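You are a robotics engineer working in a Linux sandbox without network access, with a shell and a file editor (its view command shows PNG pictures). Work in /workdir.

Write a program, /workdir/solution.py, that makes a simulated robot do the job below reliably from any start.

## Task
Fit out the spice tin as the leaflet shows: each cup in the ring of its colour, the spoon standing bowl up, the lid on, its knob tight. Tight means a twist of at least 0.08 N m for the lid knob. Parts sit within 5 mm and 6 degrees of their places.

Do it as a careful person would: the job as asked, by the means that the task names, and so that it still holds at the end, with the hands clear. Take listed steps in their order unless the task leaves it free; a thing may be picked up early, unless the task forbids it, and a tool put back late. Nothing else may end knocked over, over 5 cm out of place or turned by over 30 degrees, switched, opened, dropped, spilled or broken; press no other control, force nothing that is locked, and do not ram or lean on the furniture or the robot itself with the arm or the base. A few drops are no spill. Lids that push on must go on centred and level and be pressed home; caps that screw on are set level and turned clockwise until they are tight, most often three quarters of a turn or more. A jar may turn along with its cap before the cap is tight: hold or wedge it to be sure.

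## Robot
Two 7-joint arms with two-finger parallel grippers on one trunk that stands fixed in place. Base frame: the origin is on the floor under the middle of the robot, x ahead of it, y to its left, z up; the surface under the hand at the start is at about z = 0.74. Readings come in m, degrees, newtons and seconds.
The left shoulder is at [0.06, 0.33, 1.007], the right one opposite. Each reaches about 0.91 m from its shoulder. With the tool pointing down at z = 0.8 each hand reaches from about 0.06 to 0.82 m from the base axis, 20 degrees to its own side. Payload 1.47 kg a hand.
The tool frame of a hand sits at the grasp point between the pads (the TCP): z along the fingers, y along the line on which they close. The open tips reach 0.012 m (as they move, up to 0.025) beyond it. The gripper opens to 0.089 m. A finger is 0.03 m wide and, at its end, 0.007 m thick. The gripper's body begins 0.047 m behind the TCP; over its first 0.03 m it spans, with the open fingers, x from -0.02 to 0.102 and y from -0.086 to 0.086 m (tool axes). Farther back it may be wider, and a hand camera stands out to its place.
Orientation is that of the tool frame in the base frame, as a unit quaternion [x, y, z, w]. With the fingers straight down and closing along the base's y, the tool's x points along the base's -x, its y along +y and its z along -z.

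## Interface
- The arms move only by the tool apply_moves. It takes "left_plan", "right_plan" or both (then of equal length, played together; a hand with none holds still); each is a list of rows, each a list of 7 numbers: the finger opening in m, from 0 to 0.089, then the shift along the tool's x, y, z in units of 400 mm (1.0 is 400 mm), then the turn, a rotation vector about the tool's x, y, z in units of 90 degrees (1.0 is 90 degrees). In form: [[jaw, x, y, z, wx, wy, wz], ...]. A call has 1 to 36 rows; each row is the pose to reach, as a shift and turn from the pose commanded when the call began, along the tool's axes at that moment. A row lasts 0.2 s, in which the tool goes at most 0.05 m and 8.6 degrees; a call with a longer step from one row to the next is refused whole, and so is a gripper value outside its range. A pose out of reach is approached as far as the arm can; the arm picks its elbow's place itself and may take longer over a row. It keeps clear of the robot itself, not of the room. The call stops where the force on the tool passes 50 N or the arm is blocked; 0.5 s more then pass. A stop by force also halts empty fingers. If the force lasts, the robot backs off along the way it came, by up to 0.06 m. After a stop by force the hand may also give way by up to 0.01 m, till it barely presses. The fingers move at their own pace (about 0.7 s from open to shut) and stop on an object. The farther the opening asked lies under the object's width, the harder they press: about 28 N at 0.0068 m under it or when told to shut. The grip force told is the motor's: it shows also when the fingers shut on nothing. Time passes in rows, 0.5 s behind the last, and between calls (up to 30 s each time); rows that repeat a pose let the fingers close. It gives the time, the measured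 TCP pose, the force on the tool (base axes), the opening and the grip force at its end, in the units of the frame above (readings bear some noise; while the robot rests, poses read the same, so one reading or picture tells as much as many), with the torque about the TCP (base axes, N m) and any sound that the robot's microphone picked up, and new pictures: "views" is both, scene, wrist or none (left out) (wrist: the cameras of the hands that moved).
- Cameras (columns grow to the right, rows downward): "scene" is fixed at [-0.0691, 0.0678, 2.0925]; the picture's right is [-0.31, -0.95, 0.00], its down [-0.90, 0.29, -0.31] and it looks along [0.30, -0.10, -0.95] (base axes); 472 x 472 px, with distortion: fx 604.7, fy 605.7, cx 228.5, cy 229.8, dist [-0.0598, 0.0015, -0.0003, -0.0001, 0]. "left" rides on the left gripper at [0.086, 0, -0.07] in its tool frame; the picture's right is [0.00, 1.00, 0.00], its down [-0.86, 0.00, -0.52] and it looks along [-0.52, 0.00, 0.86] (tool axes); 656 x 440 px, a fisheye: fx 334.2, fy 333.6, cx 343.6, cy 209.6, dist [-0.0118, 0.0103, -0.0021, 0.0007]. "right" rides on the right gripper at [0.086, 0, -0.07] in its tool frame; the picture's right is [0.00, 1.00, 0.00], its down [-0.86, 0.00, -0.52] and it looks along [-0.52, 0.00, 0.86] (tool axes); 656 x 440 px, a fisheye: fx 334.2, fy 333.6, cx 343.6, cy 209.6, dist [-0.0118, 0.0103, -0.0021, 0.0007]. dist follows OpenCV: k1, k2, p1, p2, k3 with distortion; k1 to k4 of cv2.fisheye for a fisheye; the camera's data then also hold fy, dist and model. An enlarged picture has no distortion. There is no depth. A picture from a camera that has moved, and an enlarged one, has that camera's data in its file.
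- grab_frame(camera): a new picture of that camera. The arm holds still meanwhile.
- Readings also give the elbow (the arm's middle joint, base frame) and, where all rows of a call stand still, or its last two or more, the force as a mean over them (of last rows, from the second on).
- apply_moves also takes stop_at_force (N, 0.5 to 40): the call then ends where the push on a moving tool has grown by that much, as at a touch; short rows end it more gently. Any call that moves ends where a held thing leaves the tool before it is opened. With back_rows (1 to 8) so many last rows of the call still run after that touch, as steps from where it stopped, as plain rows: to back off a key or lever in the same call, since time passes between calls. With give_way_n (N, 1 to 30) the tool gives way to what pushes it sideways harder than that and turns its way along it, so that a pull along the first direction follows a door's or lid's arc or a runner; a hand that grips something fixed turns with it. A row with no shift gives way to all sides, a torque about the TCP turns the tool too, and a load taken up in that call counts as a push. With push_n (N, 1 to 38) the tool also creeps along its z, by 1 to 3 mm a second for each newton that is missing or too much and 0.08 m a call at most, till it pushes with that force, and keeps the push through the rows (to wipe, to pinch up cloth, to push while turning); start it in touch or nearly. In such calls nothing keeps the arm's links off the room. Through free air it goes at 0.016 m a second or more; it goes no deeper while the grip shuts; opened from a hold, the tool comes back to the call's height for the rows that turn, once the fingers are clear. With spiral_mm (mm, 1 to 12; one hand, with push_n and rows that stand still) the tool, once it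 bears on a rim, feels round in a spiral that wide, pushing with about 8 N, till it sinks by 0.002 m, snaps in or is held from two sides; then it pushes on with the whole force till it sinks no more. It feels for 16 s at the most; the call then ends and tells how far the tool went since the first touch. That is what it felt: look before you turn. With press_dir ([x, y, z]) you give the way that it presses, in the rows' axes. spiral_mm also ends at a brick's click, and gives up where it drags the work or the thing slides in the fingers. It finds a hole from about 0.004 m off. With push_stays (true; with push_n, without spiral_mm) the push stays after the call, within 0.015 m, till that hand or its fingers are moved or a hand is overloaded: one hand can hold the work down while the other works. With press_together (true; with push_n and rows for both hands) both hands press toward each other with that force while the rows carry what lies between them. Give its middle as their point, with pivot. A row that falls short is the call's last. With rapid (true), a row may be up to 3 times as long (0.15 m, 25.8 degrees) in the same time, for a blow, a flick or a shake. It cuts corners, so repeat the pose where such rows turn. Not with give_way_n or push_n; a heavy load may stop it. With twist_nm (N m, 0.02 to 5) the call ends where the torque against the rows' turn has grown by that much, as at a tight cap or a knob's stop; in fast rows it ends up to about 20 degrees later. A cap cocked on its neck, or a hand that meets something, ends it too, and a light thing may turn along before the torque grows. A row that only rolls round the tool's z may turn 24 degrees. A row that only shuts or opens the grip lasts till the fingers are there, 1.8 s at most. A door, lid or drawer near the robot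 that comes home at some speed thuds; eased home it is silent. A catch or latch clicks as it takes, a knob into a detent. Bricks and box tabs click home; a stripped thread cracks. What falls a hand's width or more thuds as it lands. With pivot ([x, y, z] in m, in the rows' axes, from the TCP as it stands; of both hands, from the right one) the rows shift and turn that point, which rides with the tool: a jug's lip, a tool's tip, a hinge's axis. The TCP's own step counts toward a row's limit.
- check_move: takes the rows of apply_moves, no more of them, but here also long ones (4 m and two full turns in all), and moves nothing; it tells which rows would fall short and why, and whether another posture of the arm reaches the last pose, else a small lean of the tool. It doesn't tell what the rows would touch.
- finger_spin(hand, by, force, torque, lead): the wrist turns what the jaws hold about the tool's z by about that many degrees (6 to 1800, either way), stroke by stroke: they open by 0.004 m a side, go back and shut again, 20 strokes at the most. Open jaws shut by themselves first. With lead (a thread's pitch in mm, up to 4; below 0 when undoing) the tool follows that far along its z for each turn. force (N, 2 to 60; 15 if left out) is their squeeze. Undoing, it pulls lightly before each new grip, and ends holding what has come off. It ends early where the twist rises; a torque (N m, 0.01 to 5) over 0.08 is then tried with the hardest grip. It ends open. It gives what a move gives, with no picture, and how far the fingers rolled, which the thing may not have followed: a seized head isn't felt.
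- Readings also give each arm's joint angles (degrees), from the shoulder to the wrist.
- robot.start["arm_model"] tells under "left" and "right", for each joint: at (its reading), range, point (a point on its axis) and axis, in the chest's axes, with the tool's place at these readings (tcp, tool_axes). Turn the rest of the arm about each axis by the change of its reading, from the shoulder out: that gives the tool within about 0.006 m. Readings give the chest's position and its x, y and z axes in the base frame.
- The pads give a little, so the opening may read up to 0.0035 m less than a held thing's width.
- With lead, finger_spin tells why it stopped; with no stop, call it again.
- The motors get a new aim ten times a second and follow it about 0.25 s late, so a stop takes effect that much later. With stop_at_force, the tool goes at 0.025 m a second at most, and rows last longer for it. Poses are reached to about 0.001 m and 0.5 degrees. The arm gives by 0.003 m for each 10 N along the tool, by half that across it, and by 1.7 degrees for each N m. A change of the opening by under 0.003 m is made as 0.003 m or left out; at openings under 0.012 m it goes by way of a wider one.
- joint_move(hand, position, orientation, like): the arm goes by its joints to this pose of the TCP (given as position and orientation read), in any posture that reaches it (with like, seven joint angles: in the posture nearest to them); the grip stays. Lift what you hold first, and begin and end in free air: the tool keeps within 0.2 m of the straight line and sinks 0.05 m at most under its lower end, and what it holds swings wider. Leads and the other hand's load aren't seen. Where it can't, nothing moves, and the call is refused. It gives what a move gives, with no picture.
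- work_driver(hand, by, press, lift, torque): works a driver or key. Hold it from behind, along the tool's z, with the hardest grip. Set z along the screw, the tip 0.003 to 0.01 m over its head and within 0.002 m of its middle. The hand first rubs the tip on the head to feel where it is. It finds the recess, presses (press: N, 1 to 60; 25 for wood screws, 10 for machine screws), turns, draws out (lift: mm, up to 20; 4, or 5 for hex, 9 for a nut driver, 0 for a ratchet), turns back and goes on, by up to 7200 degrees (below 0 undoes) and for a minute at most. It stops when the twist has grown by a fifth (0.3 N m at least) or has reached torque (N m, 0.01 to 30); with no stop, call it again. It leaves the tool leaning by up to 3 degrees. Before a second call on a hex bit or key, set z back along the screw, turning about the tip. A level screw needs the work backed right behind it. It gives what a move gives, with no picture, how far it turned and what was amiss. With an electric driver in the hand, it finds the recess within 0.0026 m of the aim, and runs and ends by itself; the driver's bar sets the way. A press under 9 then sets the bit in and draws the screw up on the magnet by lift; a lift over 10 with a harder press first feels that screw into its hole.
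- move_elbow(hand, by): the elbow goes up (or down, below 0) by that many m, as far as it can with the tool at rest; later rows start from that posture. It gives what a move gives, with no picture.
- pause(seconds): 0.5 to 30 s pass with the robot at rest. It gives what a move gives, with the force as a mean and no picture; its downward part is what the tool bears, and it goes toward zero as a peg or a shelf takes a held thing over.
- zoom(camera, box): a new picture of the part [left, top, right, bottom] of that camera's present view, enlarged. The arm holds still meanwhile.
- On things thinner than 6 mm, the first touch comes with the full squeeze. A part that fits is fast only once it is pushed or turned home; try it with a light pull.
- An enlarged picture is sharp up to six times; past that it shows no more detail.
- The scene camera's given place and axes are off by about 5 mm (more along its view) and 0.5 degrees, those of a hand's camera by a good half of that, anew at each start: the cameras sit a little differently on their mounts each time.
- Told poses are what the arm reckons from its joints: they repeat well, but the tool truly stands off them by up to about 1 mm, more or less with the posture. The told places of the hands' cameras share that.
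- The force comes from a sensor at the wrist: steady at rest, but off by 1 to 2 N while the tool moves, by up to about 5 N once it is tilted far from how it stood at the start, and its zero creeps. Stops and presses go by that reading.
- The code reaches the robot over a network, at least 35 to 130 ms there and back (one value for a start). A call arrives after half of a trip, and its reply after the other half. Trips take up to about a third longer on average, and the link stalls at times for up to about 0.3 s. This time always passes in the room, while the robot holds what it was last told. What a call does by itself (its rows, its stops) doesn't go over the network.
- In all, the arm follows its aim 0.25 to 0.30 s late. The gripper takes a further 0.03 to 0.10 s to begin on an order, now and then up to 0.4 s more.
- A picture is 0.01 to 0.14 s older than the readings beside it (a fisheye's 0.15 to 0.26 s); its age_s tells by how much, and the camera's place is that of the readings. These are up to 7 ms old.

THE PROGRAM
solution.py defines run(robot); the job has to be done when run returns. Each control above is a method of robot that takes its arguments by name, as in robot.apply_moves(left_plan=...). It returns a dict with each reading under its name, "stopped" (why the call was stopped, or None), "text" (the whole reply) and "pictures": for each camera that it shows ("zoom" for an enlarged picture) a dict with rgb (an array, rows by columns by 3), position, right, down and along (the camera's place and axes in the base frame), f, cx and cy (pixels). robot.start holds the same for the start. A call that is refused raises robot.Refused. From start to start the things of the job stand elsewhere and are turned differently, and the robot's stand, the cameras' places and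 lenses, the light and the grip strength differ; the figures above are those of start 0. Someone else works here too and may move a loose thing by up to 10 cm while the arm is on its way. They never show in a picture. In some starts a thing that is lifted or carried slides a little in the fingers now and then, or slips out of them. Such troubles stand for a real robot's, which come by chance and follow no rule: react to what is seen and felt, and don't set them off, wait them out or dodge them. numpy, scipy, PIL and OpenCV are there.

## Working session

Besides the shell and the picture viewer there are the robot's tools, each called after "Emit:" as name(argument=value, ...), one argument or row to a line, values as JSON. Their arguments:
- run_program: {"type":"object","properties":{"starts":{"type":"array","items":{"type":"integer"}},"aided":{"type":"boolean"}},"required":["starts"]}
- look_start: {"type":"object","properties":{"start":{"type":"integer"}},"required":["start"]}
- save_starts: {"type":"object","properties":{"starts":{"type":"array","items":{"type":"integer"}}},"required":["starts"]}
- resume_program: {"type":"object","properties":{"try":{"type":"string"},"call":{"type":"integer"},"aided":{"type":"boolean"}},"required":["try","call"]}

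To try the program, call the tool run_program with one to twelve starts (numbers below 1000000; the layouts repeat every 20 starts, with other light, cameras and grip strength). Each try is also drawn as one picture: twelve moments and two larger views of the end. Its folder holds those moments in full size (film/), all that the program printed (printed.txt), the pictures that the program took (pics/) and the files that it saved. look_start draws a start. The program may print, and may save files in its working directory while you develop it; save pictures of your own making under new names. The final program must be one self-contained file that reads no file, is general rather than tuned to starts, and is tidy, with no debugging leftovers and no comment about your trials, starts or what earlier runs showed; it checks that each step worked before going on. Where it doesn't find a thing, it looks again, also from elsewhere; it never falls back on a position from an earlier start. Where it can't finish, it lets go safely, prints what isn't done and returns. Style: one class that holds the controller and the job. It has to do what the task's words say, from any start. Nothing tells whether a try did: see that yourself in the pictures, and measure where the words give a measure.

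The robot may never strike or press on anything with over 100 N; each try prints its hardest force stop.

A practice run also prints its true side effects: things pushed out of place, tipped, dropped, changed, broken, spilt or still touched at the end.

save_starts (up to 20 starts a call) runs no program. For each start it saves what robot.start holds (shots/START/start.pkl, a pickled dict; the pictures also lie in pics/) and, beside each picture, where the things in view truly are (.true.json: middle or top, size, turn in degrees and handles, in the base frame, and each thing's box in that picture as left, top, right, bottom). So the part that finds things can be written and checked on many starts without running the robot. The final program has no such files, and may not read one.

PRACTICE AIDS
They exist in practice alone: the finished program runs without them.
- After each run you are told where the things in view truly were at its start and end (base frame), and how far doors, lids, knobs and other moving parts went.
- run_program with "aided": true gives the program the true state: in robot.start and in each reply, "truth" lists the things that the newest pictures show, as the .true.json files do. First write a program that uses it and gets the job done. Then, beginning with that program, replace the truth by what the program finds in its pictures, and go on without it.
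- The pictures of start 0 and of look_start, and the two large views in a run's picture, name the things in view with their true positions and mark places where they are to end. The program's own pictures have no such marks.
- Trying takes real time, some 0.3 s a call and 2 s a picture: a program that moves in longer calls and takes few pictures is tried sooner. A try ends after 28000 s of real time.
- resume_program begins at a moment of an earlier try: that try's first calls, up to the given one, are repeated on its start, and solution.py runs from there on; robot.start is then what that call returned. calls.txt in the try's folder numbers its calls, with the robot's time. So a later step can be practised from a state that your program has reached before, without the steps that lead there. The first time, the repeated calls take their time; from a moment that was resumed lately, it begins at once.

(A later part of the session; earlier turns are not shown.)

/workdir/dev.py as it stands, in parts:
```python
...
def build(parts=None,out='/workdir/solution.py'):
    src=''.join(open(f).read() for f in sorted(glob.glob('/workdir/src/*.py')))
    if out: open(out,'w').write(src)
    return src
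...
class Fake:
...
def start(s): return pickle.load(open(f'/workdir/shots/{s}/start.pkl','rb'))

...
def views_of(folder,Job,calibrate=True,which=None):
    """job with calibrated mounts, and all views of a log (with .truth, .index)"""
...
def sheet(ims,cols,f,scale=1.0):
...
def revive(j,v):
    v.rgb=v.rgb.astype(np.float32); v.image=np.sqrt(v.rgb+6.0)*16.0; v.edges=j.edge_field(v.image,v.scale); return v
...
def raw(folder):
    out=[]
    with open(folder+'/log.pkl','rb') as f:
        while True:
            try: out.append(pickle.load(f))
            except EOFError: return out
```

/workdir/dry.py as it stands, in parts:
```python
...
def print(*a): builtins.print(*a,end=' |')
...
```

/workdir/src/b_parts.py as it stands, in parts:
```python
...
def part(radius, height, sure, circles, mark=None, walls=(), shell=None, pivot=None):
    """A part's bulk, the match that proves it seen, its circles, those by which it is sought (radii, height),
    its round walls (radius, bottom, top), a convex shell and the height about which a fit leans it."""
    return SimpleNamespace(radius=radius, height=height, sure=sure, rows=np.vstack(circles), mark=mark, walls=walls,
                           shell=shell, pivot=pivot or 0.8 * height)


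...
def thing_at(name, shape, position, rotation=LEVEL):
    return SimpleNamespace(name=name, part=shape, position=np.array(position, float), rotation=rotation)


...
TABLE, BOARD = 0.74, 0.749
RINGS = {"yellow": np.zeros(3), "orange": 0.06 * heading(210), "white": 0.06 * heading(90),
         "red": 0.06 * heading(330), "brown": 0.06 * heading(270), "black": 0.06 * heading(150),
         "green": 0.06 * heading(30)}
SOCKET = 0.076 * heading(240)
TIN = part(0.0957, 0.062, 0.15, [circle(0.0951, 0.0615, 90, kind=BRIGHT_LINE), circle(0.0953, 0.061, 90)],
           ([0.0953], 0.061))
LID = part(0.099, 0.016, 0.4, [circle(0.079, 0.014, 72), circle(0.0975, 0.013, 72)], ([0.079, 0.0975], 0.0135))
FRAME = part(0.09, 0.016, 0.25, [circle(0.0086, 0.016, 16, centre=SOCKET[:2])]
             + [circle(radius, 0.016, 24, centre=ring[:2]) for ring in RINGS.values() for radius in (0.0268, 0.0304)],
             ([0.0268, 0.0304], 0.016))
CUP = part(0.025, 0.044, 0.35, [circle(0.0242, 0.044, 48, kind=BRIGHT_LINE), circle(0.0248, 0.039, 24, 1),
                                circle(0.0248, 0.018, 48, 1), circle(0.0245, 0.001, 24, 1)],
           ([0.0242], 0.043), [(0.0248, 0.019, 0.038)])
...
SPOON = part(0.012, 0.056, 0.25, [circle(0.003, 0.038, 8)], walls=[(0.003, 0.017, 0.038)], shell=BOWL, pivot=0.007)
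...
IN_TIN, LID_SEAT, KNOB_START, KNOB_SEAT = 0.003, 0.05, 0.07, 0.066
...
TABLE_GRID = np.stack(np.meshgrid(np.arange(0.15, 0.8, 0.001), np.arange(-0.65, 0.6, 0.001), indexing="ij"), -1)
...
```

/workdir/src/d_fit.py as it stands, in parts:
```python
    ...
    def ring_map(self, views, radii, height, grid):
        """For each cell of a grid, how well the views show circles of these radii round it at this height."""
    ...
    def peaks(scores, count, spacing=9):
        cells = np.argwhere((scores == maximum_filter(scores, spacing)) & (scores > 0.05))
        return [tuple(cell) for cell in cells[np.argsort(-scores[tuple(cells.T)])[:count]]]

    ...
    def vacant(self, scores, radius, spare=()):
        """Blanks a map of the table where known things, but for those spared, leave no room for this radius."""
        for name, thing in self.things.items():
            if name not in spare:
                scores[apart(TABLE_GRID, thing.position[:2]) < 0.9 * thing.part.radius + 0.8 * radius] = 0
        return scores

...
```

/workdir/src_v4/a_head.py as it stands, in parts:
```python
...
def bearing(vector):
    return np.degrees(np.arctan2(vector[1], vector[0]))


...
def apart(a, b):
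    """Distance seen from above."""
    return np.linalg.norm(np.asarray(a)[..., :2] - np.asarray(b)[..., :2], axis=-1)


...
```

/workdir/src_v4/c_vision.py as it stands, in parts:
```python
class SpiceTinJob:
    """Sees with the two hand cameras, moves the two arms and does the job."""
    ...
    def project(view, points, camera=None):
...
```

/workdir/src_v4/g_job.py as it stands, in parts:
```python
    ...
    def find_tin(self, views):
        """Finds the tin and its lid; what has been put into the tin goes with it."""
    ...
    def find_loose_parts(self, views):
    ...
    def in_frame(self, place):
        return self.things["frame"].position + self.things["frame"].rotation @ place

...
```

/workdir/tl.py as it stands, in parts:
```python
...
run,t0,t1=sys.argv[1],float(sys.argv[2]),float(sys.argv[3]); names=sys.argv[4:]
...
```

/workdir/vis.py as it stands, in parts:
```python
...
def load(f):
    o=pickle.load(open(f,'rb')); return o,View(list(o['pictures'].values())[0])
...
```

Emit:
run_program(
  starts=[300,301,302,303,305,306,307,308],
  aided=true,
)

```text
start 300: the program ran to its end; ended at 147 s after 81 calls; force stops 0; side effects: none; picture: runs/025_start300/film.png
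truly, at the start (base frame, m): cup frame middle [0.456, 0.18, 0.757], turned -90.0 degrees; turmeric cup middle [0.253, -0.25, 0.771], turned 150.0 degrees; chilli cup middle [0.301, 0.078, 0.771], turned -93.0 degrees; cardamom cup middle [0.285, -0.39, 0.771], turned 126.0 degrees; salt cup middle [0.261, 0.246, 0.771], turned 64.0 degrees; peppercorn cup middle [0.277, -0.045, 0.771], turned -178.0 degrees; masala cup middle [0.282, 0.16, 0.771], turned 97.0 degrees; clove cup middle [0.276, -0.154, 0.771], turned 75.0 degrees; spice spoon middle [0.361, -0.185, 0.777], turned -90.0 degrees; spice tin lid middle [0.449, -0.317, 0.763], turned -176.0 degrees; lid knob middle [0.361, 0.068, 0.763], turned -90.0 degrees; spice tin middle [0.456, -0.06, 0.78], turned -90.0 degrees; spice board middle [0.406, -0.06, 0.751], turned -90.0 degrees; spice tin leaflet middle [0.73, -0.104, 0.873], turned -99.0 degrees; yellow napkin middle [0.576, 0.465, 0.756], its own corners [[0.616, 0.5, 0.741], [0.66, 0.397, 0.75], [0.582, 0.336, 0.741], [0.443, 0.573, 0.741]], 34% lying open
truly, at the end (base frame, m): cup frame middle [0.456, -0.061, 0.76], turned -90.0 degrees; turmeric cup middle [0.354, -0.129, 0.774], turned -150.0 degrees; chilli cup middle [0.301, 0.078, 0.771], turned -93.0 degrees; cardamom cup middle [0.285, -0.39, 0.771], turned 126.0 degrees; salt cup middle [0.261, 0.246, 0.771], turned 64.0 degrees; peppercorn cup middle [0.277, -0.045, 0.771], turned -178.0 degrees; masala cup middle [0.282, 0.16, 0.771], turned 97.0 degrees; clove cup middle [0.276, -0.154, 0.771], turned 75.0 degrees; spice spoon middle [0.363, -0.187, 0.777], turned -86.0 degrees; spice tin lid middle [0.449, -0.317, 0.763], turned -176.0 degrees; lid knob middle [0.361, 0.068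, 0.763], turned -90.0 degrees; spice tin middle [0.456, -0.06, 0.78], turned -90.0 degrees; yellow napkin middle [0.576, 0.465, 0.756], its own corners [[0.616, 0.5, 0.741], [0.66, 0.397, 0.75], [0.582, 0.336, 0.741], [0.443, 0.573, 0.741]], 34% lying open; spice board middle [0.406, -0.06, 0.751], turned -90.0 degrees
111 DROP yellow 5 11 ([0.354, -0.129, 0.774], 89, 0.124)
111 Step 'yellow': test drop.

start 301: the program ran to its end; ended at 290 s after 163 calls; force stops 0; side effects: none; picture: runs/025_start301/film.png
truly, at the start (base frame, m): cup frame middle [0.556, 0.08, 0.757], turned -90.0 degrees; turmeric cup middle [0.341, -0.323, 0.769], turned 20.0 degrees; chilli cup middle [0.357, -0.069, 0.771], turned -161.0 degrees; cardamom cup middle [0.364, -0.414, 0.771], turned -7.0 degrees; salt cup middle [0.357, 0.168, 0.771], turned -87.0 degrees; peppercorn cup middle [0.394, -0.16, 0.771], turned -90.0 degrees; masala cup middle [0.387, 0.01, 0.771], turned -166.0 degrees; clove cup middle [0.394, -0.248, 0.771], turned -90.0 degrees; spice spoon middle [0.461, -0.285, 0.777], turned -90.0 degrees; spice tin lid middle [0.556, -0.405, 0.763], turned -90.0 degrees; lid knob middle [0.461, -0.032, 0.763], turned -90.0 degrees; spice board middle [0.506, -0.16, 0.751], turned -90.0 degrees; spice tin middle [0.556, -0.16, 0.78], turned -90.0 degrees
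truly, at the end (base frame, m): cup frame middle [0.556, -0.158, 0.76], turned -90.0 degrees; turmeric cup middle [0.556, -0.159, 0.774], turned 15.0 degrees; chilli cup middle [0.504, -0.128, 0.785], turned -134.0 degrees; cardamom cup middle [0.364, -0.414, 0.771], turned -7.0 degrees; salt cup middle [0.557, -0.099, 0.774], turned -83.0 degrees; peppercorn cup middle [0.394, -0.16, 0.771], turned -90.0 degrees; masala cup middle [0.504, -0.188, 0.774], turned -165.0 degrees; clove cup middle [0.394, -0.248, 0.771], turned -90.0 degrees; spice spoon middle [0.461, -0.285, 0.777], turned -90.0 degrees; spice tin lid middle [0.556, -0.405, 0.763], turned -90.0 degrees; lid knob middle [0.461, -0.032, 0.763], turned -90.0 degrees; spice board middle [0.506, -0.16, 0.751], turned -90.0 degrees; spice tin middle [0.556, -0.16, 0.78], turned -90.0 degrees
91 Step 'yellow': the right arm fell short.
251 DROP red 7 11 ([0.504, -0.128, 0.785], 95, 0.061)
251 Step 'red': test drop.

start 302: the program ran to its end; ended at 237 s after 150 calls; force stops 0; side effects: none; picture: runs/025_start302/film.png
truly, at the start (base frame, m): cup frame middle [0.556, 0.08, 0.757], turned -90.0 degrees; turmeric cup middle [0.377, -0.354, 0.771], turned -4.0 degrees; chilli cup middle [0.394, -0.072, 0.771], turned -90.0 degrees; cardamom cup middle [0.36, -0.471, 0.771], turned 165.0 degrees; salt cup middle [0.424, 0.057, 0.771], turned 48.0 degrees; peppercorn cup middle [0.37, -0.162, 0.771], turned -113.0 degrees; masala cup middle [0.34, 0.014, 0.768], turned -89.0 degrees; clove cup middle [0.394, -0.248, 0.771], turned -90.0 degrees; spice spoon middle [0.461, -0.285, 0.777], turned -90.0 degrees; spice tin lid middle [0.556, -0.405, 0.763], turned -90.0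 degrees; lid knob middle [0.461, -0.032, 0.763], turned -90.0 degrees; spice board middle [0.506, -0.16, 0.751], turned -90.0 degrees; spice tin middle [0.556, -0.16, 0.78], turned -90.0 degrees; yellow napkin middle [0.676, 0.365, 0.756], its own corners [[0.716, 0.4, 0.741], [0.76, 0.297, 0.75], [0.682, 0.236, 0.741], [0.543, 0.473, 0.741]], 34% lying open
truly, at the end (base frame, m): cup frame middle [0.558, -0.158, 0.76], turned -90.0 degrees; turmeric cup middle [0.557, -0.158, 0.774], turned -4.0 degrees; chilli cup middle [0.61, -0.189, 0.774], turned -106.0 degrees; cardamom cup middle [0.36, -0.471, 0.771], turned 165.0 degrees; salt cup middle [0.557, -0.098, 0.774], turned 47.0 degrees; peppercorn cup middle [0.37, -0.162, 0.771], turned -113.0 degrees; masala cup middle [0.505, -0.188, 0.774], turned -89.0 degrees; clove cup middle [0.559, -0.218, 0.783], turned -107.0 degrees; spice spoon middle [0.461, -0.285, 0.777], turned -90.0 degrees; spice tin lid middle [0.556, -0.405, 0.763], turned -90.0 degrees; lid knob middle [0.461, -0.032, 0.763], turned -90.0 degrees; spice board middle [0.506, -0.16, 0.751], turned -90.0 degrees; spice tin middle [0.556, -0.16, 0.78], turned -90.0 degrees
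203 DROP brown 6 8 ([0.559, -0.218, 0.783], 63, 0.059)
203 Step 'brown': test drop.

start 303: the program ran to its end; ended at 498 s after 279 calls; force stops 0; side effects: none; picture: runs/025_start303/film.png
truly, at the start (base frame, m): cup frame middle [0.465, 0.164, 0.757], turned -112.0 degrees; turmeric cup middle [0.276, -0.286, 0.771], turned 1.0 degrees; chilli cup middle [0.259, -0.02, 0.771], turned 36.0 degrees; cardamom cup middle [0.294, -0.374, 0.771], turned -90.0 degrees; salt cup middle [0.253, 0.176, 0.771], turned -59.0 degrees; peppercorn cup middle [0.253, -0.108, 0.771], turned 89.0 degrees; masala cup middle [0.242, 0.084, 0.769], turned 73.0 degrees; clove cup middle [0.294, -0.198, 0.771], turned -90.0 degrees; spice spoon middle [0.361, -0.235, 0.777], turned -90.0 degrees; spice tin lid middle [0.456, -0.355, 0.763], turned -90.0 degrees; lid knob middle [0.361, 0.018, 0.763], turned -90.0 degrees; spice tin middle [0.456, -0.11, 0.78], turned -90.0 degrees; spice board middle [0.406, -0.11, 0.751], turned -90.0 degrees; yellow napkin middle [0.576, 0.415, 0.756], its own corners [[0.616, 0.45, 0.741], [0.66, 0.347, 0.75], [0.582, 0.286, 0.741], [0.443, 0.523, 0.741]], 34% lying open
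truly, at the end (base frame, m): cup frame middle [0.457, -0.108, 0.76], turned -90.0 degrees; turmeric cup middle [0.457, -0.109, 0.774], turned 1.0 degrees; chilli cup middle [0.51, -0.139, 0.774], turned 45.0 degrees; cardamom cup middle [0.51, -0.078, 0.774], turned -114.0 degrees; salt cup middle [0.456, -0.048, 0.774], turned -59.0 degrees; peppercorn cup middle [0.405, -0.08, 0.774], turned 89.0 degrees; masala cup middle [0.404, -0.139, 0.774], turned 74.0 degrees; clove cup middle [0.458, -0.169, 0.774], turned -99.0 degrees; spice spoon middle [0.361, -0.235, 0.777], turned -90.0 degrees; spice tin lid middle [0.456, -0.355, 0.763], turned -90.0 degrees; lid knob middle [0.361, 0.018, 0.763], turned -90.0 degrees; spice tin middle [0.456, -0.11, 0.78], turned -90.0 degrees; spice board middle [0.406, -0.11, 0.751], turned -90.0 degrees; spice tin leaflet middle [0.754, -0.146, 0.873], turned -70.0 degrees; yellow napkin middle [0.576, 0.415, 0.756], its own corners [[0.616, 0.45, 0.741], [0.66, 0.347, 0.75], [0.582, 0.286, 0.741], [0.443, 0.523, 0.741]], 34% lying open
191 DROP red 10 11 ([0.508, -0.138, 0.774], 0, 0.058)
191 Step 'red': test drop.
259 DROP brown 7 8 ([0.458, -0.169, 0.774], 0, 0.059)
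259 Step 'brown': test drop.
329 DROP black 3 8 ([0.302, -0.098, 0.771], 0, 0.155)
329 Step 'black': test drop.
421 DROP green 4 14 ([0.351, -0.293, 0.778], 21, 0.211)
421 Step 'green': test drop.

start 305: the program ran to its end; ended at 241 s after 151 calls; force stops 0; side effects: dabba clove is still touched; picture: runs/025_start305/film.png
truly, at the start (base frame, m): cup frame middle [0.456, 0.08, 0.757], turned -90.0 degrees; turmeric cup middle [0.277, -0.41, 0.771], turned 151.0 degrees; chilli cup middle [0.241, -0.042, 0.769], turned 22.0 degrees; cardamom cup middle [0.313, -0.508, 0.771], turned -103.0 degrees; salt cup middle [0.303, 0.189, 0.771], turned -28.0 degrees; peppercorn cup middle [0.294, -0.16, 0.771], turned -90.0 degrees; masala cup middle [0.292, 0.072, 0.771], turned 71.0 degrees; clove cup middle [0.272, -0.321, 0.771], turned -63.0 degrees; spice spoon middle [0.361, -0.285, 0.777], turned -90.0 degrees; spice tin lid middle [0.456, -0.405, 0.763], turned -90.0 degrees; lid knob middle [0.317, -0.021, 0.763], turned 0.0 degrees; spice tin middle [0.456, -0.16, 0.78], turned -90.0 degrees; spice board middle [0.406, -0.16, 0.751], turned -90.0 degrees; spice tin leaflet middle [0.693, -0.181, 0.873], turned -85.0 degrees
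truly, at the end (base frame, m): cup frame middle [0.456, -0.16, 0.76], turned -90.0 degrees; turmeric cup middle [0.457, -0.16, 0.774], turned 151.0 degrees; chilli cup middle [0.508, -0.19, 0.774], turned 80.0 degrees; cardamom cup middle [0.313, -0.508, 0.771], turned -103.0 degrees; salt cup middle [0.456, -0.1, 0.774], turned -28.0 degrees; peppercorn cup middle [0.294, -0.16, 0.771], turned -90.0 degrees; masala cup middle [0.405, -0.191, 0.774], turned 73.0 degrees; clove cup middle [0.178, -0.177, 0.757], turned -180.0 degrees; spice spoon middle [0.323, -0.286, 0.752], turned -56.0 degrees; spice tin lid middle [0.456, -0.405, 0.763], turned -90.0 degrees; lid knob middle [0.317, -0.021, 0.763], turned 0.0 degrees; spice tin middle [0.456, -0.16, 0.78], turned -90.0 degrees; spice board middle [0.406, -0.16, 0.751], turned -90.0 degrees; spice tin leaflet middle [0.693, -0.181, 0.873], turned -85.0 degrees; yellow napkin middle [0.576, 0.365, 0.756], its own corners [[0.616, 0.4, 0.741], [0.66, 0.297, 0.75], [0.582, 0.236, 0.741], [0.443, 0.473, 0.741]], 34% lying open
206 DROP brown 5 10 ([0.178, -0.177, 0.757], 90, 0.28)
206 Step 'brown': test drop.

start 306: the program ran to its end; ended at 300 s after 167 calls; force stops 0; side effects: none; picture: runs/025_start306/film.png
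truly, at the start (base frame, m): cup frame middle [0.456, 0.23, 0.757], turned -90.0 degrees; turmeric cup middle [0.294, -0.186, 0.771], turned -90.0 degrees; chilli cup middle [0.294, 0.078, 0.771], turned -90.0 degrees; cardamom cup middle [0.314, -0.298, 0.771], turned 88.0 degrees; salt cup middle [0.306, 0.241, 0.771], turned 77.0 degrees; peppercorn cup middle [0.282, -0.019, 0.771], turned -123.0 degrees; masala cup middle [0.294, 0.166, 0.771], turned -90.0 degrees; clove cup middle [0.294, -0.098, 0.771], turned -90.0 degrees; spice spoon middle [0.361, -0.135, 0.777], turned -90.0 degrees; spice tin lid middle [0.456, -0.255, 0.763], turned -90.0 degrees; lid knob middle [0.286, 0.311, 0.763], turned -18.0 degrees; yellow napkin middle [0.576, 0.515, 0.756], its own corners [[0.616, 0.55, 0.741], [0.66, 0.447, 0.75], [0.582, 0.386, 0.741], [0.443, 0.623, 0.741]], 34% lying open; spice tin middle [0.456, -0.01, 0.78], turned -90.0 degrees; spice board middle [0.406, -0.01, 0.751], turned -90.0 degrees; spice tin leaflet middle [0.719, -0.056, 0.873], turned -89.0 degrees
truly, at the end (base frame, m): cup frame middle [0.457, -0.01, 0.76], turned -90.0 degrees; turmeric cup middle [0.456, -0.01, 0.774], turned -168.0 degrees; chilli cup middle [0.294, 0.078, 0.771], turned -90.0 degrees; cardamom cup middle [0.314, -0.298, 0.771], turned 88.0 degrees; salt cup middle [0.306, 0.241, 0.771], turned 77.0 degrees; peppercorn cup middle [0.282, -0.019, 0.771], turned -123.0 degrees; masala cup middle [0.406, -0.042, 0.783], turned -111.0 degrees; clove cup middle [0.294, -0.098, 0.771], turned -90.0 degrees; spice spoon middle [0.361, -0.135, 0.777], turned -90.0 degrees; spice tin lid middle [0.456, -0.255, 0.763], turned -90.0 degrees; lid knob middle [0.286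, 0.311, 0.763], turned -18.0 degrees; yellow napkin middle [0.576, 0.515, 0.756], its own corners [[0.616, 0.55, 0.741], [0.66, 0.447, 0.75], [0.582, 0.386, 0.741], [0.443, 0.623, 0.741]], 34% lying open; spice tin middle [0.456, -0.01, 0.78], turned -90.0 degrees; spice board middle [0.406, -0.01, 0.751], turned -90.0 degrees
111 DROP yellow 7 10 ([0.427, -0.038, 0.79], 0, 0.041)
111 Step 'yellow': test drop.
201 Step 'orange': the right arm was stopped: stopped in row 2 (right hand): the held thing left the too
266 DROP orange 8 10 ([0.406, -0.042, 0.783], 33, 0.059)
266 Step 'orange': test drop.

start 307: the program ran to its end; ended at 154 s after 82 calls; force stops 0; side effects: none; picture: runs/025_start307/film.png
truly, at the start (base frame, m): cup frame middle [0.578, 0.157, 0.757], turned 87.0 degrees; turmeric cup middle [0.414, -0.329, 0.771], turned 122.0 degrees; chilli cup middle [0.444, -0.022, 0.771], turned -90.0 degrees; cardamom cup middle [0.439, -0.443, 0.771], turned 105.0 degrees; salt cup middle [0.417, 0.191, 0.771], turned 140.0 degrees; peppercorn cup middle [0.409, -0.112, 0.771], turned 162.0 degrees; masala cup middle [0.425, 0.071, 0.771], turned -11.0 degrees; clove cup middle [0.406, -0.208, 0.771], turned -149.0 degrees; spice spoon middle [0.511, -0.235, 0.777], turned -90.0 degrees; spice tin lid middle [0.606, -0.355, 0.763], turned -90.0 degrees; lid knob middle [0.511, 0.018, 0.763], turned -90.0 degrees; spice board middle [0.556, -0.11, 0.751], turned -90.0 degrees; spice tin middle [0.606, -0.11, 0.78], turned -90.0 degrees; yellow napkin middle [0.726, 0.415, 0.756], its own corners [[0.766, 0.45, 0.741], [0.81, 0.347, 0.75], [0.732, 0.286, 0.741], [0.593, 0.523, 0.741]], 34% lying open
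truly, at the end (base frame, m): cup frame middle [0.606, -0.109, 0.76], turned -90.0 degrees; turmeric cup middle [0.456, -0.211, 0.771], turned 42.0 degrees; chilli cup middle [0.444, -0.022, 0.771], turned -90.0 degrees; cardamom cup middle [0.439, -0.443, 0.771], turned 105.0 degrees; salt cup middle [0.417, 0.191, 0.771], turned 140.0 degrees; peppercorn cup middle [0.409, -0.112, 0.771], turned 162.0 degrees; masala cup middle [0.425, 0.071, 0.771], turned -11.0 degrees; clove cup middle [0.394, -0.208, 0.77], turned -146.0 degrees; spice spoon middle [0.514, -0.234, 0.777], turned -103.0 degrees; spice tin lid middle [0.606, -0.355, 0.763], turned -90.0 degrees; lid knob middle [0.511, 0.018, 0.763], turned -90.0 degrees; spice board middle [0.556, -0.11, 0.751], turned -90.0 degrees; spice tin middle [0.606, -0.11, 0.78], turned -90.0 degrees
116 DROP yellow 5 12 ([0.456, -0.211, 0.771], 180, 0.181)
116 Step 'yellow': test drop.

start 308: the program ran to its end; ended at 536 s after 280 calls; force stops 0; side effects: none; picture: runs/025_start308/film.png
truly, at the start (base frame, m): cup frame middle [0.506, 0.23, 0.757], turned -90.0 degrees; turmeric cup middle [0.314, -0.19, 0.771], turned 178.0 degrees; chilli cup middle [0.344, 0.078, 0.771], turned -90.0 degrees; cardamom cup middle [0.365, -0.257, 0.771], turned -178.0 degrees; salt cup middle [0.357, 0.279, 0.771], turned 35.0 degrees; peppercorn cup middle [0.344, -0.01, 0.771], turned -90.0 degrees; masala cup middle [0.313, 0.157, 0.771], turned 107.0 degrees; clove cup middle [0.325, -0.109, 0.771], turned 126.0 degrees; spice spoon middle [0.411, -0.135, 0.777], turned -90.0 degrees; spice tin lid middle [0.506, -0.255, 0.763], turned -90.0 degrees; lid knob middle [0.411, 0.118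, 0.763], turned -90.0 degrees; spice tin middle [0.506, -0.01, 0.78], turned -90.0 degrees; spice board middle [0.456, -0.01, 0.751], turned -90.0 degrees; yellow napkin middle [0.626, 0.515, 0.756], its own corners [[0.666, 0.55, 0.741], [0.71, 0.447, 0.75], [0.632, 0.386, 0.741], [0.493, 0.623, 0.741]], 34% lying open
truly, at the end (base frame, m): cup frame middle [0.506, -0.01, 0.76], turned -90.0 degrees; turmeric cup middle [0.506, -0.009, 0.774], turned 178.0 degrees; chilli cup middle [0.506, -0.011, 0.818], turned -67.0 degrees; cardamom cup middle [0.365, -0.257, 0.771], turned -178.0 degrees; salt cup middle [0.506, 0.051, 0.774], turned 36.0 degrees; peppercorn cup middle [0.344, -0.01, 0.771], turned -90.0 degrees; masala cup middle [0.454, -0.039, 0.774], turned 62.0 degrees; clove cup middle [0.325, -0.109, 0.771], turned 126.0 degrees; spice spoon middle [0.411, -0.135, 0.777], turned -90.0 degrees; spice tin lid middle [0.506, -0.255, 0.763], turned -90.0 degrees; lid knob middle [0.411, 0.118, 0.763], turned -90.0 degrees; yellow napkin middle [0.626, 0.515, 0.756], its own corners [[0.666, 0.55, 0.741], [0.71, 0.447, 0.75], [0.632, 0.386, 0.741], [0.493, 0.623, 0.741]], 34% lying open
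193 DROP red 7 10 ([0.506, -0.011, 0.818], 7, 0.002)
193 Step 'red': test drop.
227 Step 'red': red is not found.
274 Step 'red': red is not found.
321 Step 'red': red is not found.
367 Step 'red': red is not found.
435 Step 'red': red is not where it should be.
470 Step 'red': red is not found.
518 Step 'red': red is not found.
536 Not done: red, brown, black, green, spoon, lid, knob
```

```bash
cd /workdir && python3 tl.py 025_start301 82 92 | cut -c1-190; grep -v survey runs/025_start301/dbg.txt | awk '$1>78 && $1<93' | cut -c1-150; grep -h "left the tool" runs/0{17,19,20,24}_start*/dbg.txt runs/025*/dbg.txt | cut -c1-110
cat > t28.py <<'E'
"""dataset of fallen things: last survey of each run -> fallen/NAME.pkl"""
from dev import *
import os
exec(build(out=None))
os.makedirs('fallen',exist_ok=True)
KEY=dict(yellow='turmeric', orange='masala', white='salt', red='chilli', brown='clove', black='pepper', green='cardamom',knob='knob',spoon='spoon')
for spec in sys.argv[1:]:
    run,name,*which=spec.split(':')
    log=raw('runs/'+run)
    idx=[i for i,(n,k,o) in enumerate(log) if n=='grab_frame' and isinstance(o,dict) and o['pictures'][k['camera']]['position'][2]>1.03]
    groups=[]; 
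    for i in idx:
        if groups and len(groups[-1])<10: groups[-1].append(i)
        else: groups.append([i])
    g=groups[int(which[0]) if which else -1]
    j,vs=views_of('runs/'+run,SpiceTinJob,which=lambda i:i in groups[0] or i in g)
    vs=[v for v in vs if v.index in g]
    T={}
    for v in vs: T.update(v.truth)
    for v in vs: v.rgb=v.rgb.astype('u1'); del v.image,v.edges
    pickle.dump((name,j.mount,vs,T,log[0][2]['pictures']['left']['f']),open(f'fallen/{run[:3]}_{run[-3:]}{"_"+which[0] if which else ""}.pkl','wb'))
    print(run,len(vs),[ (t['centre'],t['tilt']) for n,t in T.items() if KEY[name] in n])
E
python3 t28.py 025_start300:yellow 025_start301:red 025_start302:brown 025_start306:orange 025_start307:yellow 025_start308:red:1 025_start308:red:2 025_start308:red:3 024_start240:black:1 024_start240:black:2 024_start240:black:3 025_start305:brown
```

```text
40 82.0 r 4  [0.5562, -0.1598, 0.8787] yaw -120 lean [ 1. -0.] F [0.3, 0.1, -0.4] gap 0.0848 g 0.1  
41 grab_frame right 
42 check_move  every row is in reach
43 87.0 r 20  [0.3479, -0.2946, 0.8631] yaw 114 lean [ -1. -16.] F [0.1, 0.3, -0.6] gap 0.0701 g 0.0  
44 89.7 r 9  [0.3184, -0.3146, 0.8595] yaw 96 lean [ -1. -18.] F [0.2, 0.2, -0.7] gap 0.0701 g 0.1  
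45 90.5 r 3  [0.3186, -0.3145, 0.8596] yaw 96 lean [ -1. -18.] F [0.1, 0.2, -0.6] gap 0.0701 g 0.1  
46 91.4 r 3  [0.3185, -0.3145, 0.8596] yaw 96 lean [ -1. -18.] F [0.2, 0.2, -0.5] gap 0.0701 g 0.1  
82    fit frame [ 0.5558 -0.1594  0.7517] tilt 0.0 s 0.82/1.00
82    way right 0.0 90 False
91 Step 'yellow': the right arm fell short.
TROUBLE orange: the right arm was stopped: stopped in row 2 (right hand): the held thing left the tool; the co
TROUBLE red: the right arm was stopped: stopped in row 4 (right hand): the held thing left the tool; the comma
TROUBLE red: the right arm was stopped: stopped in row 2 (right hand): the held thing left the tool; the comma
TROUBLE red: the right arm was stopped: stopped in row 2 (right hand): the held thing left the tool; the comma
TROUBLE recovering: the right arm was stopped: stopped in row 3 (right hand): the held thing left the tool; th
TROUBLE recovering: the right arm was stopped: stopped in row 2 (right hand): the held thing left the tool; th
182 Step 'red': the right arm was stopped: stopped in row 2 (right hand): the held thing left the tool; the co
292 Step 'black': the right arm was stopped: stopped in row 4 (right hand): the held thing left the tool; the 
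355 Step 'black': the right arm was stopped: stopped in row 5 (right hand): the held thing left the tool; the 
573 Step 'lid': the right arm was stopped: stopped in row 2 (right hand): the held thing left the tool; the co
302 Step 'green': the right arm was stopped: stopped in row 4 (right hand): the held thing left the tool; the 
360 Step 'green': the right arm was stopped: stopped in row 2 (right hand): the held thing left the tool; the 
247 Step 'red': the right arm was stopped: stopped in row 4 (right hand): the held thing left the tool; the co
124 Step 'orange': the right arm was stopped: stopped in row 4 (right hand): the held thing left the tool; the
321 Step 'brown': the right arm was stopped: stopped in row 6 (right hand): the held thing left the tool; the 
234 Step 'black': the right arm was stopped: stopped in row 8 (right hand): the held thing left the tool; the 
106 Step 'yellow': the right arm was stopped: stopped in row 4 (right hand): the held thing left the tool; the
201 Step 'orange': the right arm was stopped: stopped in row 2 (right hand): the held thing left the tool; the
025_start300 10 [([0.354, -0.129, 0.774], 89)]
025_start301 10 [([0.504, -0.128, 0.785], 95)]
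025_start302 10 [([0.559, -0.218, 0.783], 63)]
025_start306 10 [([0.406, -0.042, 0.783], 33)]
025_start307 10 [([0.456, -0.211, 0.771], 180)]
025_start308 10 [([0.506, -0.011, 0.818], 7)]
025_start308 10 [([0.506, -0.011, 0.818], 7)]
025_start308 10 [([0.506, -0.011, 0.818], 7)]
024_start240 10 [([0.405, -0.028, 0.785], 82)]
024_start240 10 [([0.405, -0.028, 0.785], 82)]
024_start240 10 [([0.405, -0.028, 0.785], 82)]
025_start305 10 [([0.178, -0.177, 0.757], 90)]
```

```bash
cd /workdir && cat > t29.py <<'E'
from dev import *
exec(build(out=None))
KEY=dict(yellow='turmeric', orange='masala', white='salt', red='chilli', brown='clove', black='pepper', green='cardamom',knob='knob',spoon='spoon')
ims=[]
for f in sys.argv[1:]:
    name,mount,vs,T,_=pickle.load(open('fallen/'+f+'.pkl','rb'))
    c=np.array(next(t['centre'] for n,t in T.items() if KEY[name] in n))
    for v in sorted(vs,key=lambda v:apart(v.position,c))[:3]:
        u=SpiceTinJob.project(v,c); k=2.2
        ims.append(cv2.warpAffine(v.rgb,np.array([[k,0,110-u[0]*k],[0,k,110-u[1]*k]]),(220,220),flags=cv2.INTER_CUBIC)*1.3)
sheet(ims,6,'v.png')
E
python3 t29.py 025_300 025_301 025_302 025_306 025_307 025_308_1 024_240_1 024_240_2
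```

```text
(no output)
```

View /workdir/v.png

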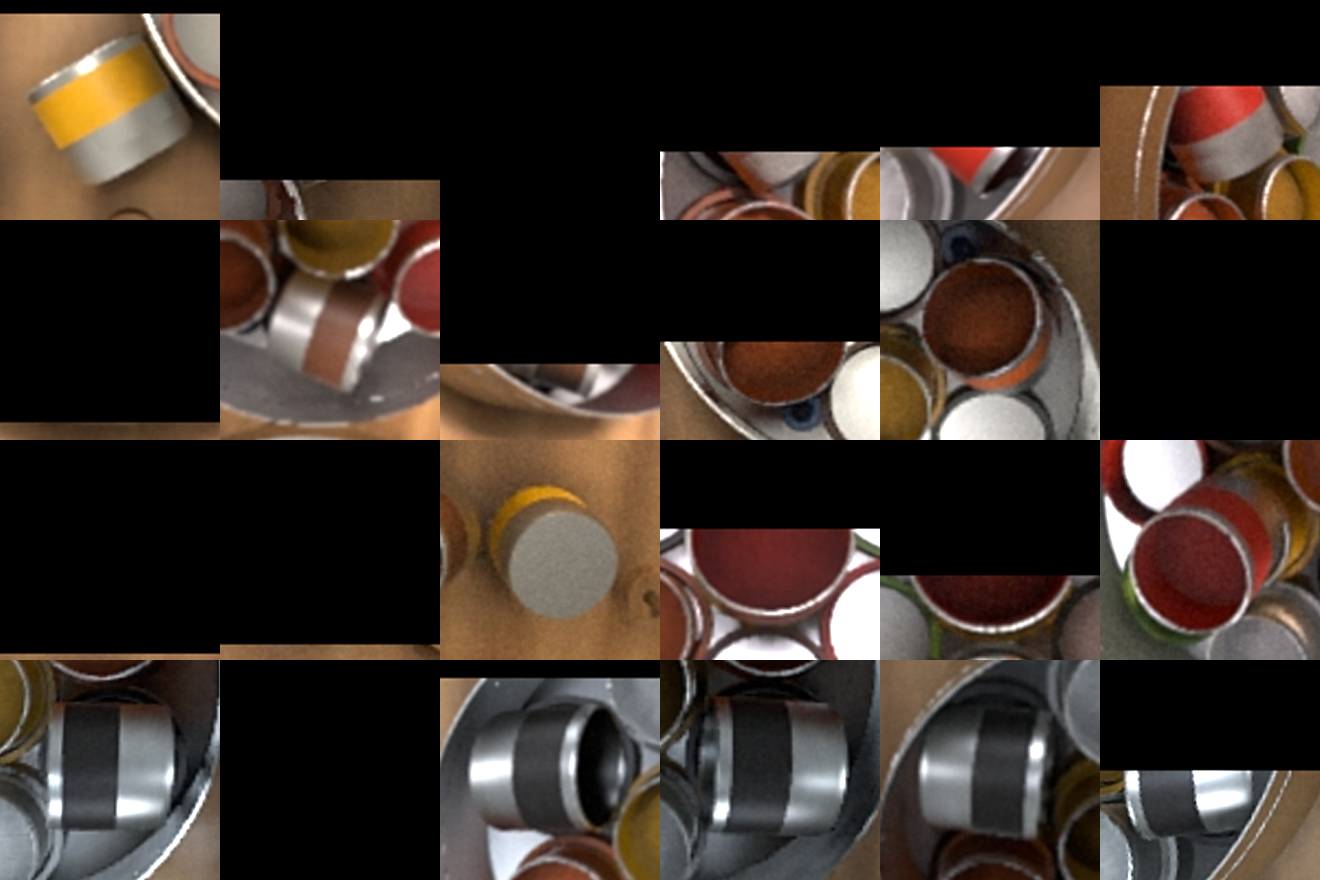

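```bash
cd /workdir && cat > fal.py <<'E'
from dev import *
exec(build(out=None))
import builtins
KEY=dict(yellow='turmeric', orange='masala', white='salt', red='chilli', brown='clove', black='pepper', green='cardamom',knob='knob',spoon='spoon')
ST=start(0)
def load(f):
    name,mount,vs,T,_=pickle.load(open('fallen/'+f+'.pkl','rb'))
    j=SpiceTinJob(Fake(ST)); j.mount=mount; vs=[revive(j,v) for v in vs]
    tt=lambda k: next((t for n,t in T.items() if k in n),None)
    order=['frame',*RINGS,'spoon','lid','knob']; j.placed=order[:order.index(name)]
    tin=np.array(T['spice tin']['centre']); j.things['tin']=thing_at('tin',TIN,[*tin[:2],BOARD])
    j.things['frame']=thing_at('frame',FRAME,[*tin[:2],BOARD+IN_TIN])
    for c in j.placed:
        if c in RINGS: j.things[c]=thing_at(c,CUP,j.in_frame(RINGS[c]))
    if 'spoon' in j.placed: j.things['spoon']=thing_at('spoon',SPOON,j.in_frame(SOCKET))
    if 'lid' in j.placed: j.things['lid']=thing_at('lid',LID,[*tin[:2],BOARD+LID_SEAT])
    return j,vs,name,tt(KEY[name])
FILES=sorted(f.split('/')[-1][:-4] for f in glob.glob('fallen/*.pkl'))
def show(t):
    a=t.rotation[:,2]; return f"{(t.position+a*t.part.height/2).round(3).tolist()} tilt {np.degrees(np.arccos(np.clip(a[2],-1,1))):.0f} dir {bearing(a):.0f} s {t.score:.2f}/{t.seen:.1f}"
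E
cat > t30.py <<'E'
from fal import *
for f in FILES:
    j,vs,name,t=load(f); j.find_tin(vs); j.find_loose_parts(vs); c=np.array(t['centre'])
    print(f,name,c.tolist(),t['tilt'],'| now:',show(j.things[name]) if name in j.things else None); j.things.pop(name,None)
    for radii,h in (((.022,.025,.028),.025),((.022,.025,.028),.04),((.022,.025,.028),.065),((.022,.025,.028),.085)):
        sc=j.vacant(j.ring_map(vs,radii,BOARD+h,TABLE_GRID),.025,['tin','frame']+(list(RINGS) if h>.06 else []))
        P=j.peaks(sc,30,15); d=[apart(TABLE_GRID[p],c) for p in P]
        print('     ',h,[(k,round(d[k]*1000),round(float(sc[P[k]]),2)) for k in range(len(P)) if d[k]<.02][:3], 'top',[round(float(sc[p]),2) for p in P[:4]])
E
python3 t30.py
```

```text
024_240_1 black [0.405, -0.028, 0.785] 82 | now: None
      0.025 [(4, 4, 0.26)] top [0.57, 0.3, 0.29, 0.27]
      0.04 [(2, 4, 0.3)] top [0.41, 0.31, 0.3, 0.27]
      0.065 [(7, 10, 0.27)] top [0.38, 0.36, 0.34, 0.32]
      0.085 [(6, 13, 0.2)] top [0.35, 0.24, 0.23, 0.22]
024_240_2 black [0.405, -0.028, 0.785] 82 | now: None
      0.025 [(2, 8, 0.24), (3, 8, 0.22)] top [0.43, 0.27, 0.24, 0.22]
      0.04 [(1, 4, 0.3)] top [0.3, 0.3, 0.26, 0.21]
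      0.065 [(1, 9, 0.29)] top [0.31, 0.29, 0.28, 0.28]
      0.085 [(17, 15, 0.13)] top [0.33, 0.21, 0.2, 0.19]
024_240_3 black [0.405, -0.028, 0.785] 82 | now: None
      0.025 [(5, 8, 0.22), (12, 18, 0.15)] top [0.54, 0.33, 0.32, 0.32]
      0.04 [(4, 7, 0.27), (5, 14, 0.21)] top [0.35, 0.34, 0.32, 0.28]
      0.065 [(9, 8, 0.23), (10, 11, 0.23)] top [0.36, 0.35, 0.34, 0.34]
      0.085 [(14, 8, 0.17)] top [0.31, 0.28, 0.25, 0.25]
025_300 yellow [0.354, -0.129, 0.774] 89 | now: None
      0.025 [(12, 5, 0.18)] top [0.66, 0.62, 0.62, 0.61]
      0.04 [(10, 3, 0.27), (23, 19, 0.13)] top [0.45, 0.44, 0.43, 0.41]
      0.065 [(15, 4, 0.19)] top [0.35, 0.35, 0.34, 0.33]
      0.085 [] top [0.33, 0.32, 0.31, 0.3]
025_301 red [0.504, -0.128, 0.785] 95 | now: None
      0.025 [(3, 14, 0.23)] top [0.38, 0.38, 0.23, 0.23]
      0.04 [(2, 5, 0.26)] top [0.34, 0.34, 0.26, 0.21]
      0.065 [(8, 14, 0.24)] top [0.43, 0.36, 0.33, 0.31]
      0.085 [(14, 17, 0.15)] top [0.25, 0.22, 0.22, 0.21]
025_302 brown [0.559, -0.218, 0.783] 63 | now: None
      0.025 [(5, 6, 0.22)] top [0.45, 0.39, 0.26, 0.25]
      0.04 [(3, 8, 0.21), (11, 17, 0.13)] top [0.36, 0.3, 0.28, 0.21]
      0.065 [] top [0.38, 0.38, 0.34, 0.34]
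      0.085 [] top [0.3, 0.28, 0.27, 0.23]
025_305 brown [0.178, -0.177, 0.757] 90 | now: None
      0.025 [(8, 4, 0.23)] top [0.45, 0.45, 0.38, 0.33]
      0.04 [(6, 16, 0.23)] top [0.34, 0.33, 0.32, 0.32]
      0.065 [] top [0.37, 0.37, 0.36, 0.35]
      0.085 [] top [0.34, 0.25, 0.25, 0.25]
025_306 orange [0.406, -0.042, 0.783] 33 | now: [0.408, -0.041, 0.778] tilt 31 dir -77 s 0.47/2.5
      0.025 [(5, 5, 0.36)] top [0.63, 0.6, 0.6, 0.57]
      0.04 [(0, 6, 0.44)] top [0.44, 0.44, 0.4, 0.39]
      0.065 [(3, 12, 0.35)] top [0.38, 0.36, 0.35, 0.35]
      0.085 [(12, 14, 0.21)] top [0.32, 0.3, 0.3, 0.28]
025_307 yellow [0.456, -0.211, 0.771] 180 | now: [0.549, -0.136, 0.759] tilt 7 dir 110 s 0.42/1.2
      0.025 [(7, 4, 0.33)] top [0.65, 0.57, 0.51, 0.49]
      0.04 [(2, 0, 0.44)] top [0.51, 0.47, 0.44, 0.41]
      0.065 [(7, 13, 0.25)] top [0.32, 0.31, 0.3, 0.29]
      0.085 [] top [0.3, 0.29, 0.28, 0.27]
025_308_1 red [0.506, -0.011, 0.818] 7 | now: [0.455, 0.021, 0.765] tilt 13 dir -146 s 0.42/1.6
      0.025 [] top [0.59, 0.57, 0.53, 0.45]
      0.04 [] top [0.4, 0.4, 0.39, 0.36]
      0.065 [(0, 2, 0.46)] top [0.46, 0.37, 0.33, 0.33]
      0.085 [(0, 3, 0.6)] top [0.6, 0.36, 0.27, 0.25]
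025_308_2 red [0.506, -0.011, 0.818] 7 | now: None
      0.025 [] top [0.46, 0.39, 0.32, 0.23]
      0.04 [] top [0.33, 0.29, 0.22, 0.21]
      0.065 [(0, 3, 0.36), (4, 18, 0.29)] top [0.36, 0.34, 0.3, 0.3]
      0.085 [(0, 4, 0.63)] top [0.63, 0.27, 0.24, 0.22]
025_308_3 red [0.506, -0.011, 0.818] 7 | now: None
      0.025 [] top [0.55, 0.54, 0.53, 0.44]
      0.04 [] top [0.39, 0.38, 0.36, 0.34]
      0.065 [(0, 3, 0.5)] top [0.5, 0.46, 0.33, 0.32]
      0.085 [(0, 2, 0.63)] top [0.63, 0.36, 0.36, 0.29]
```

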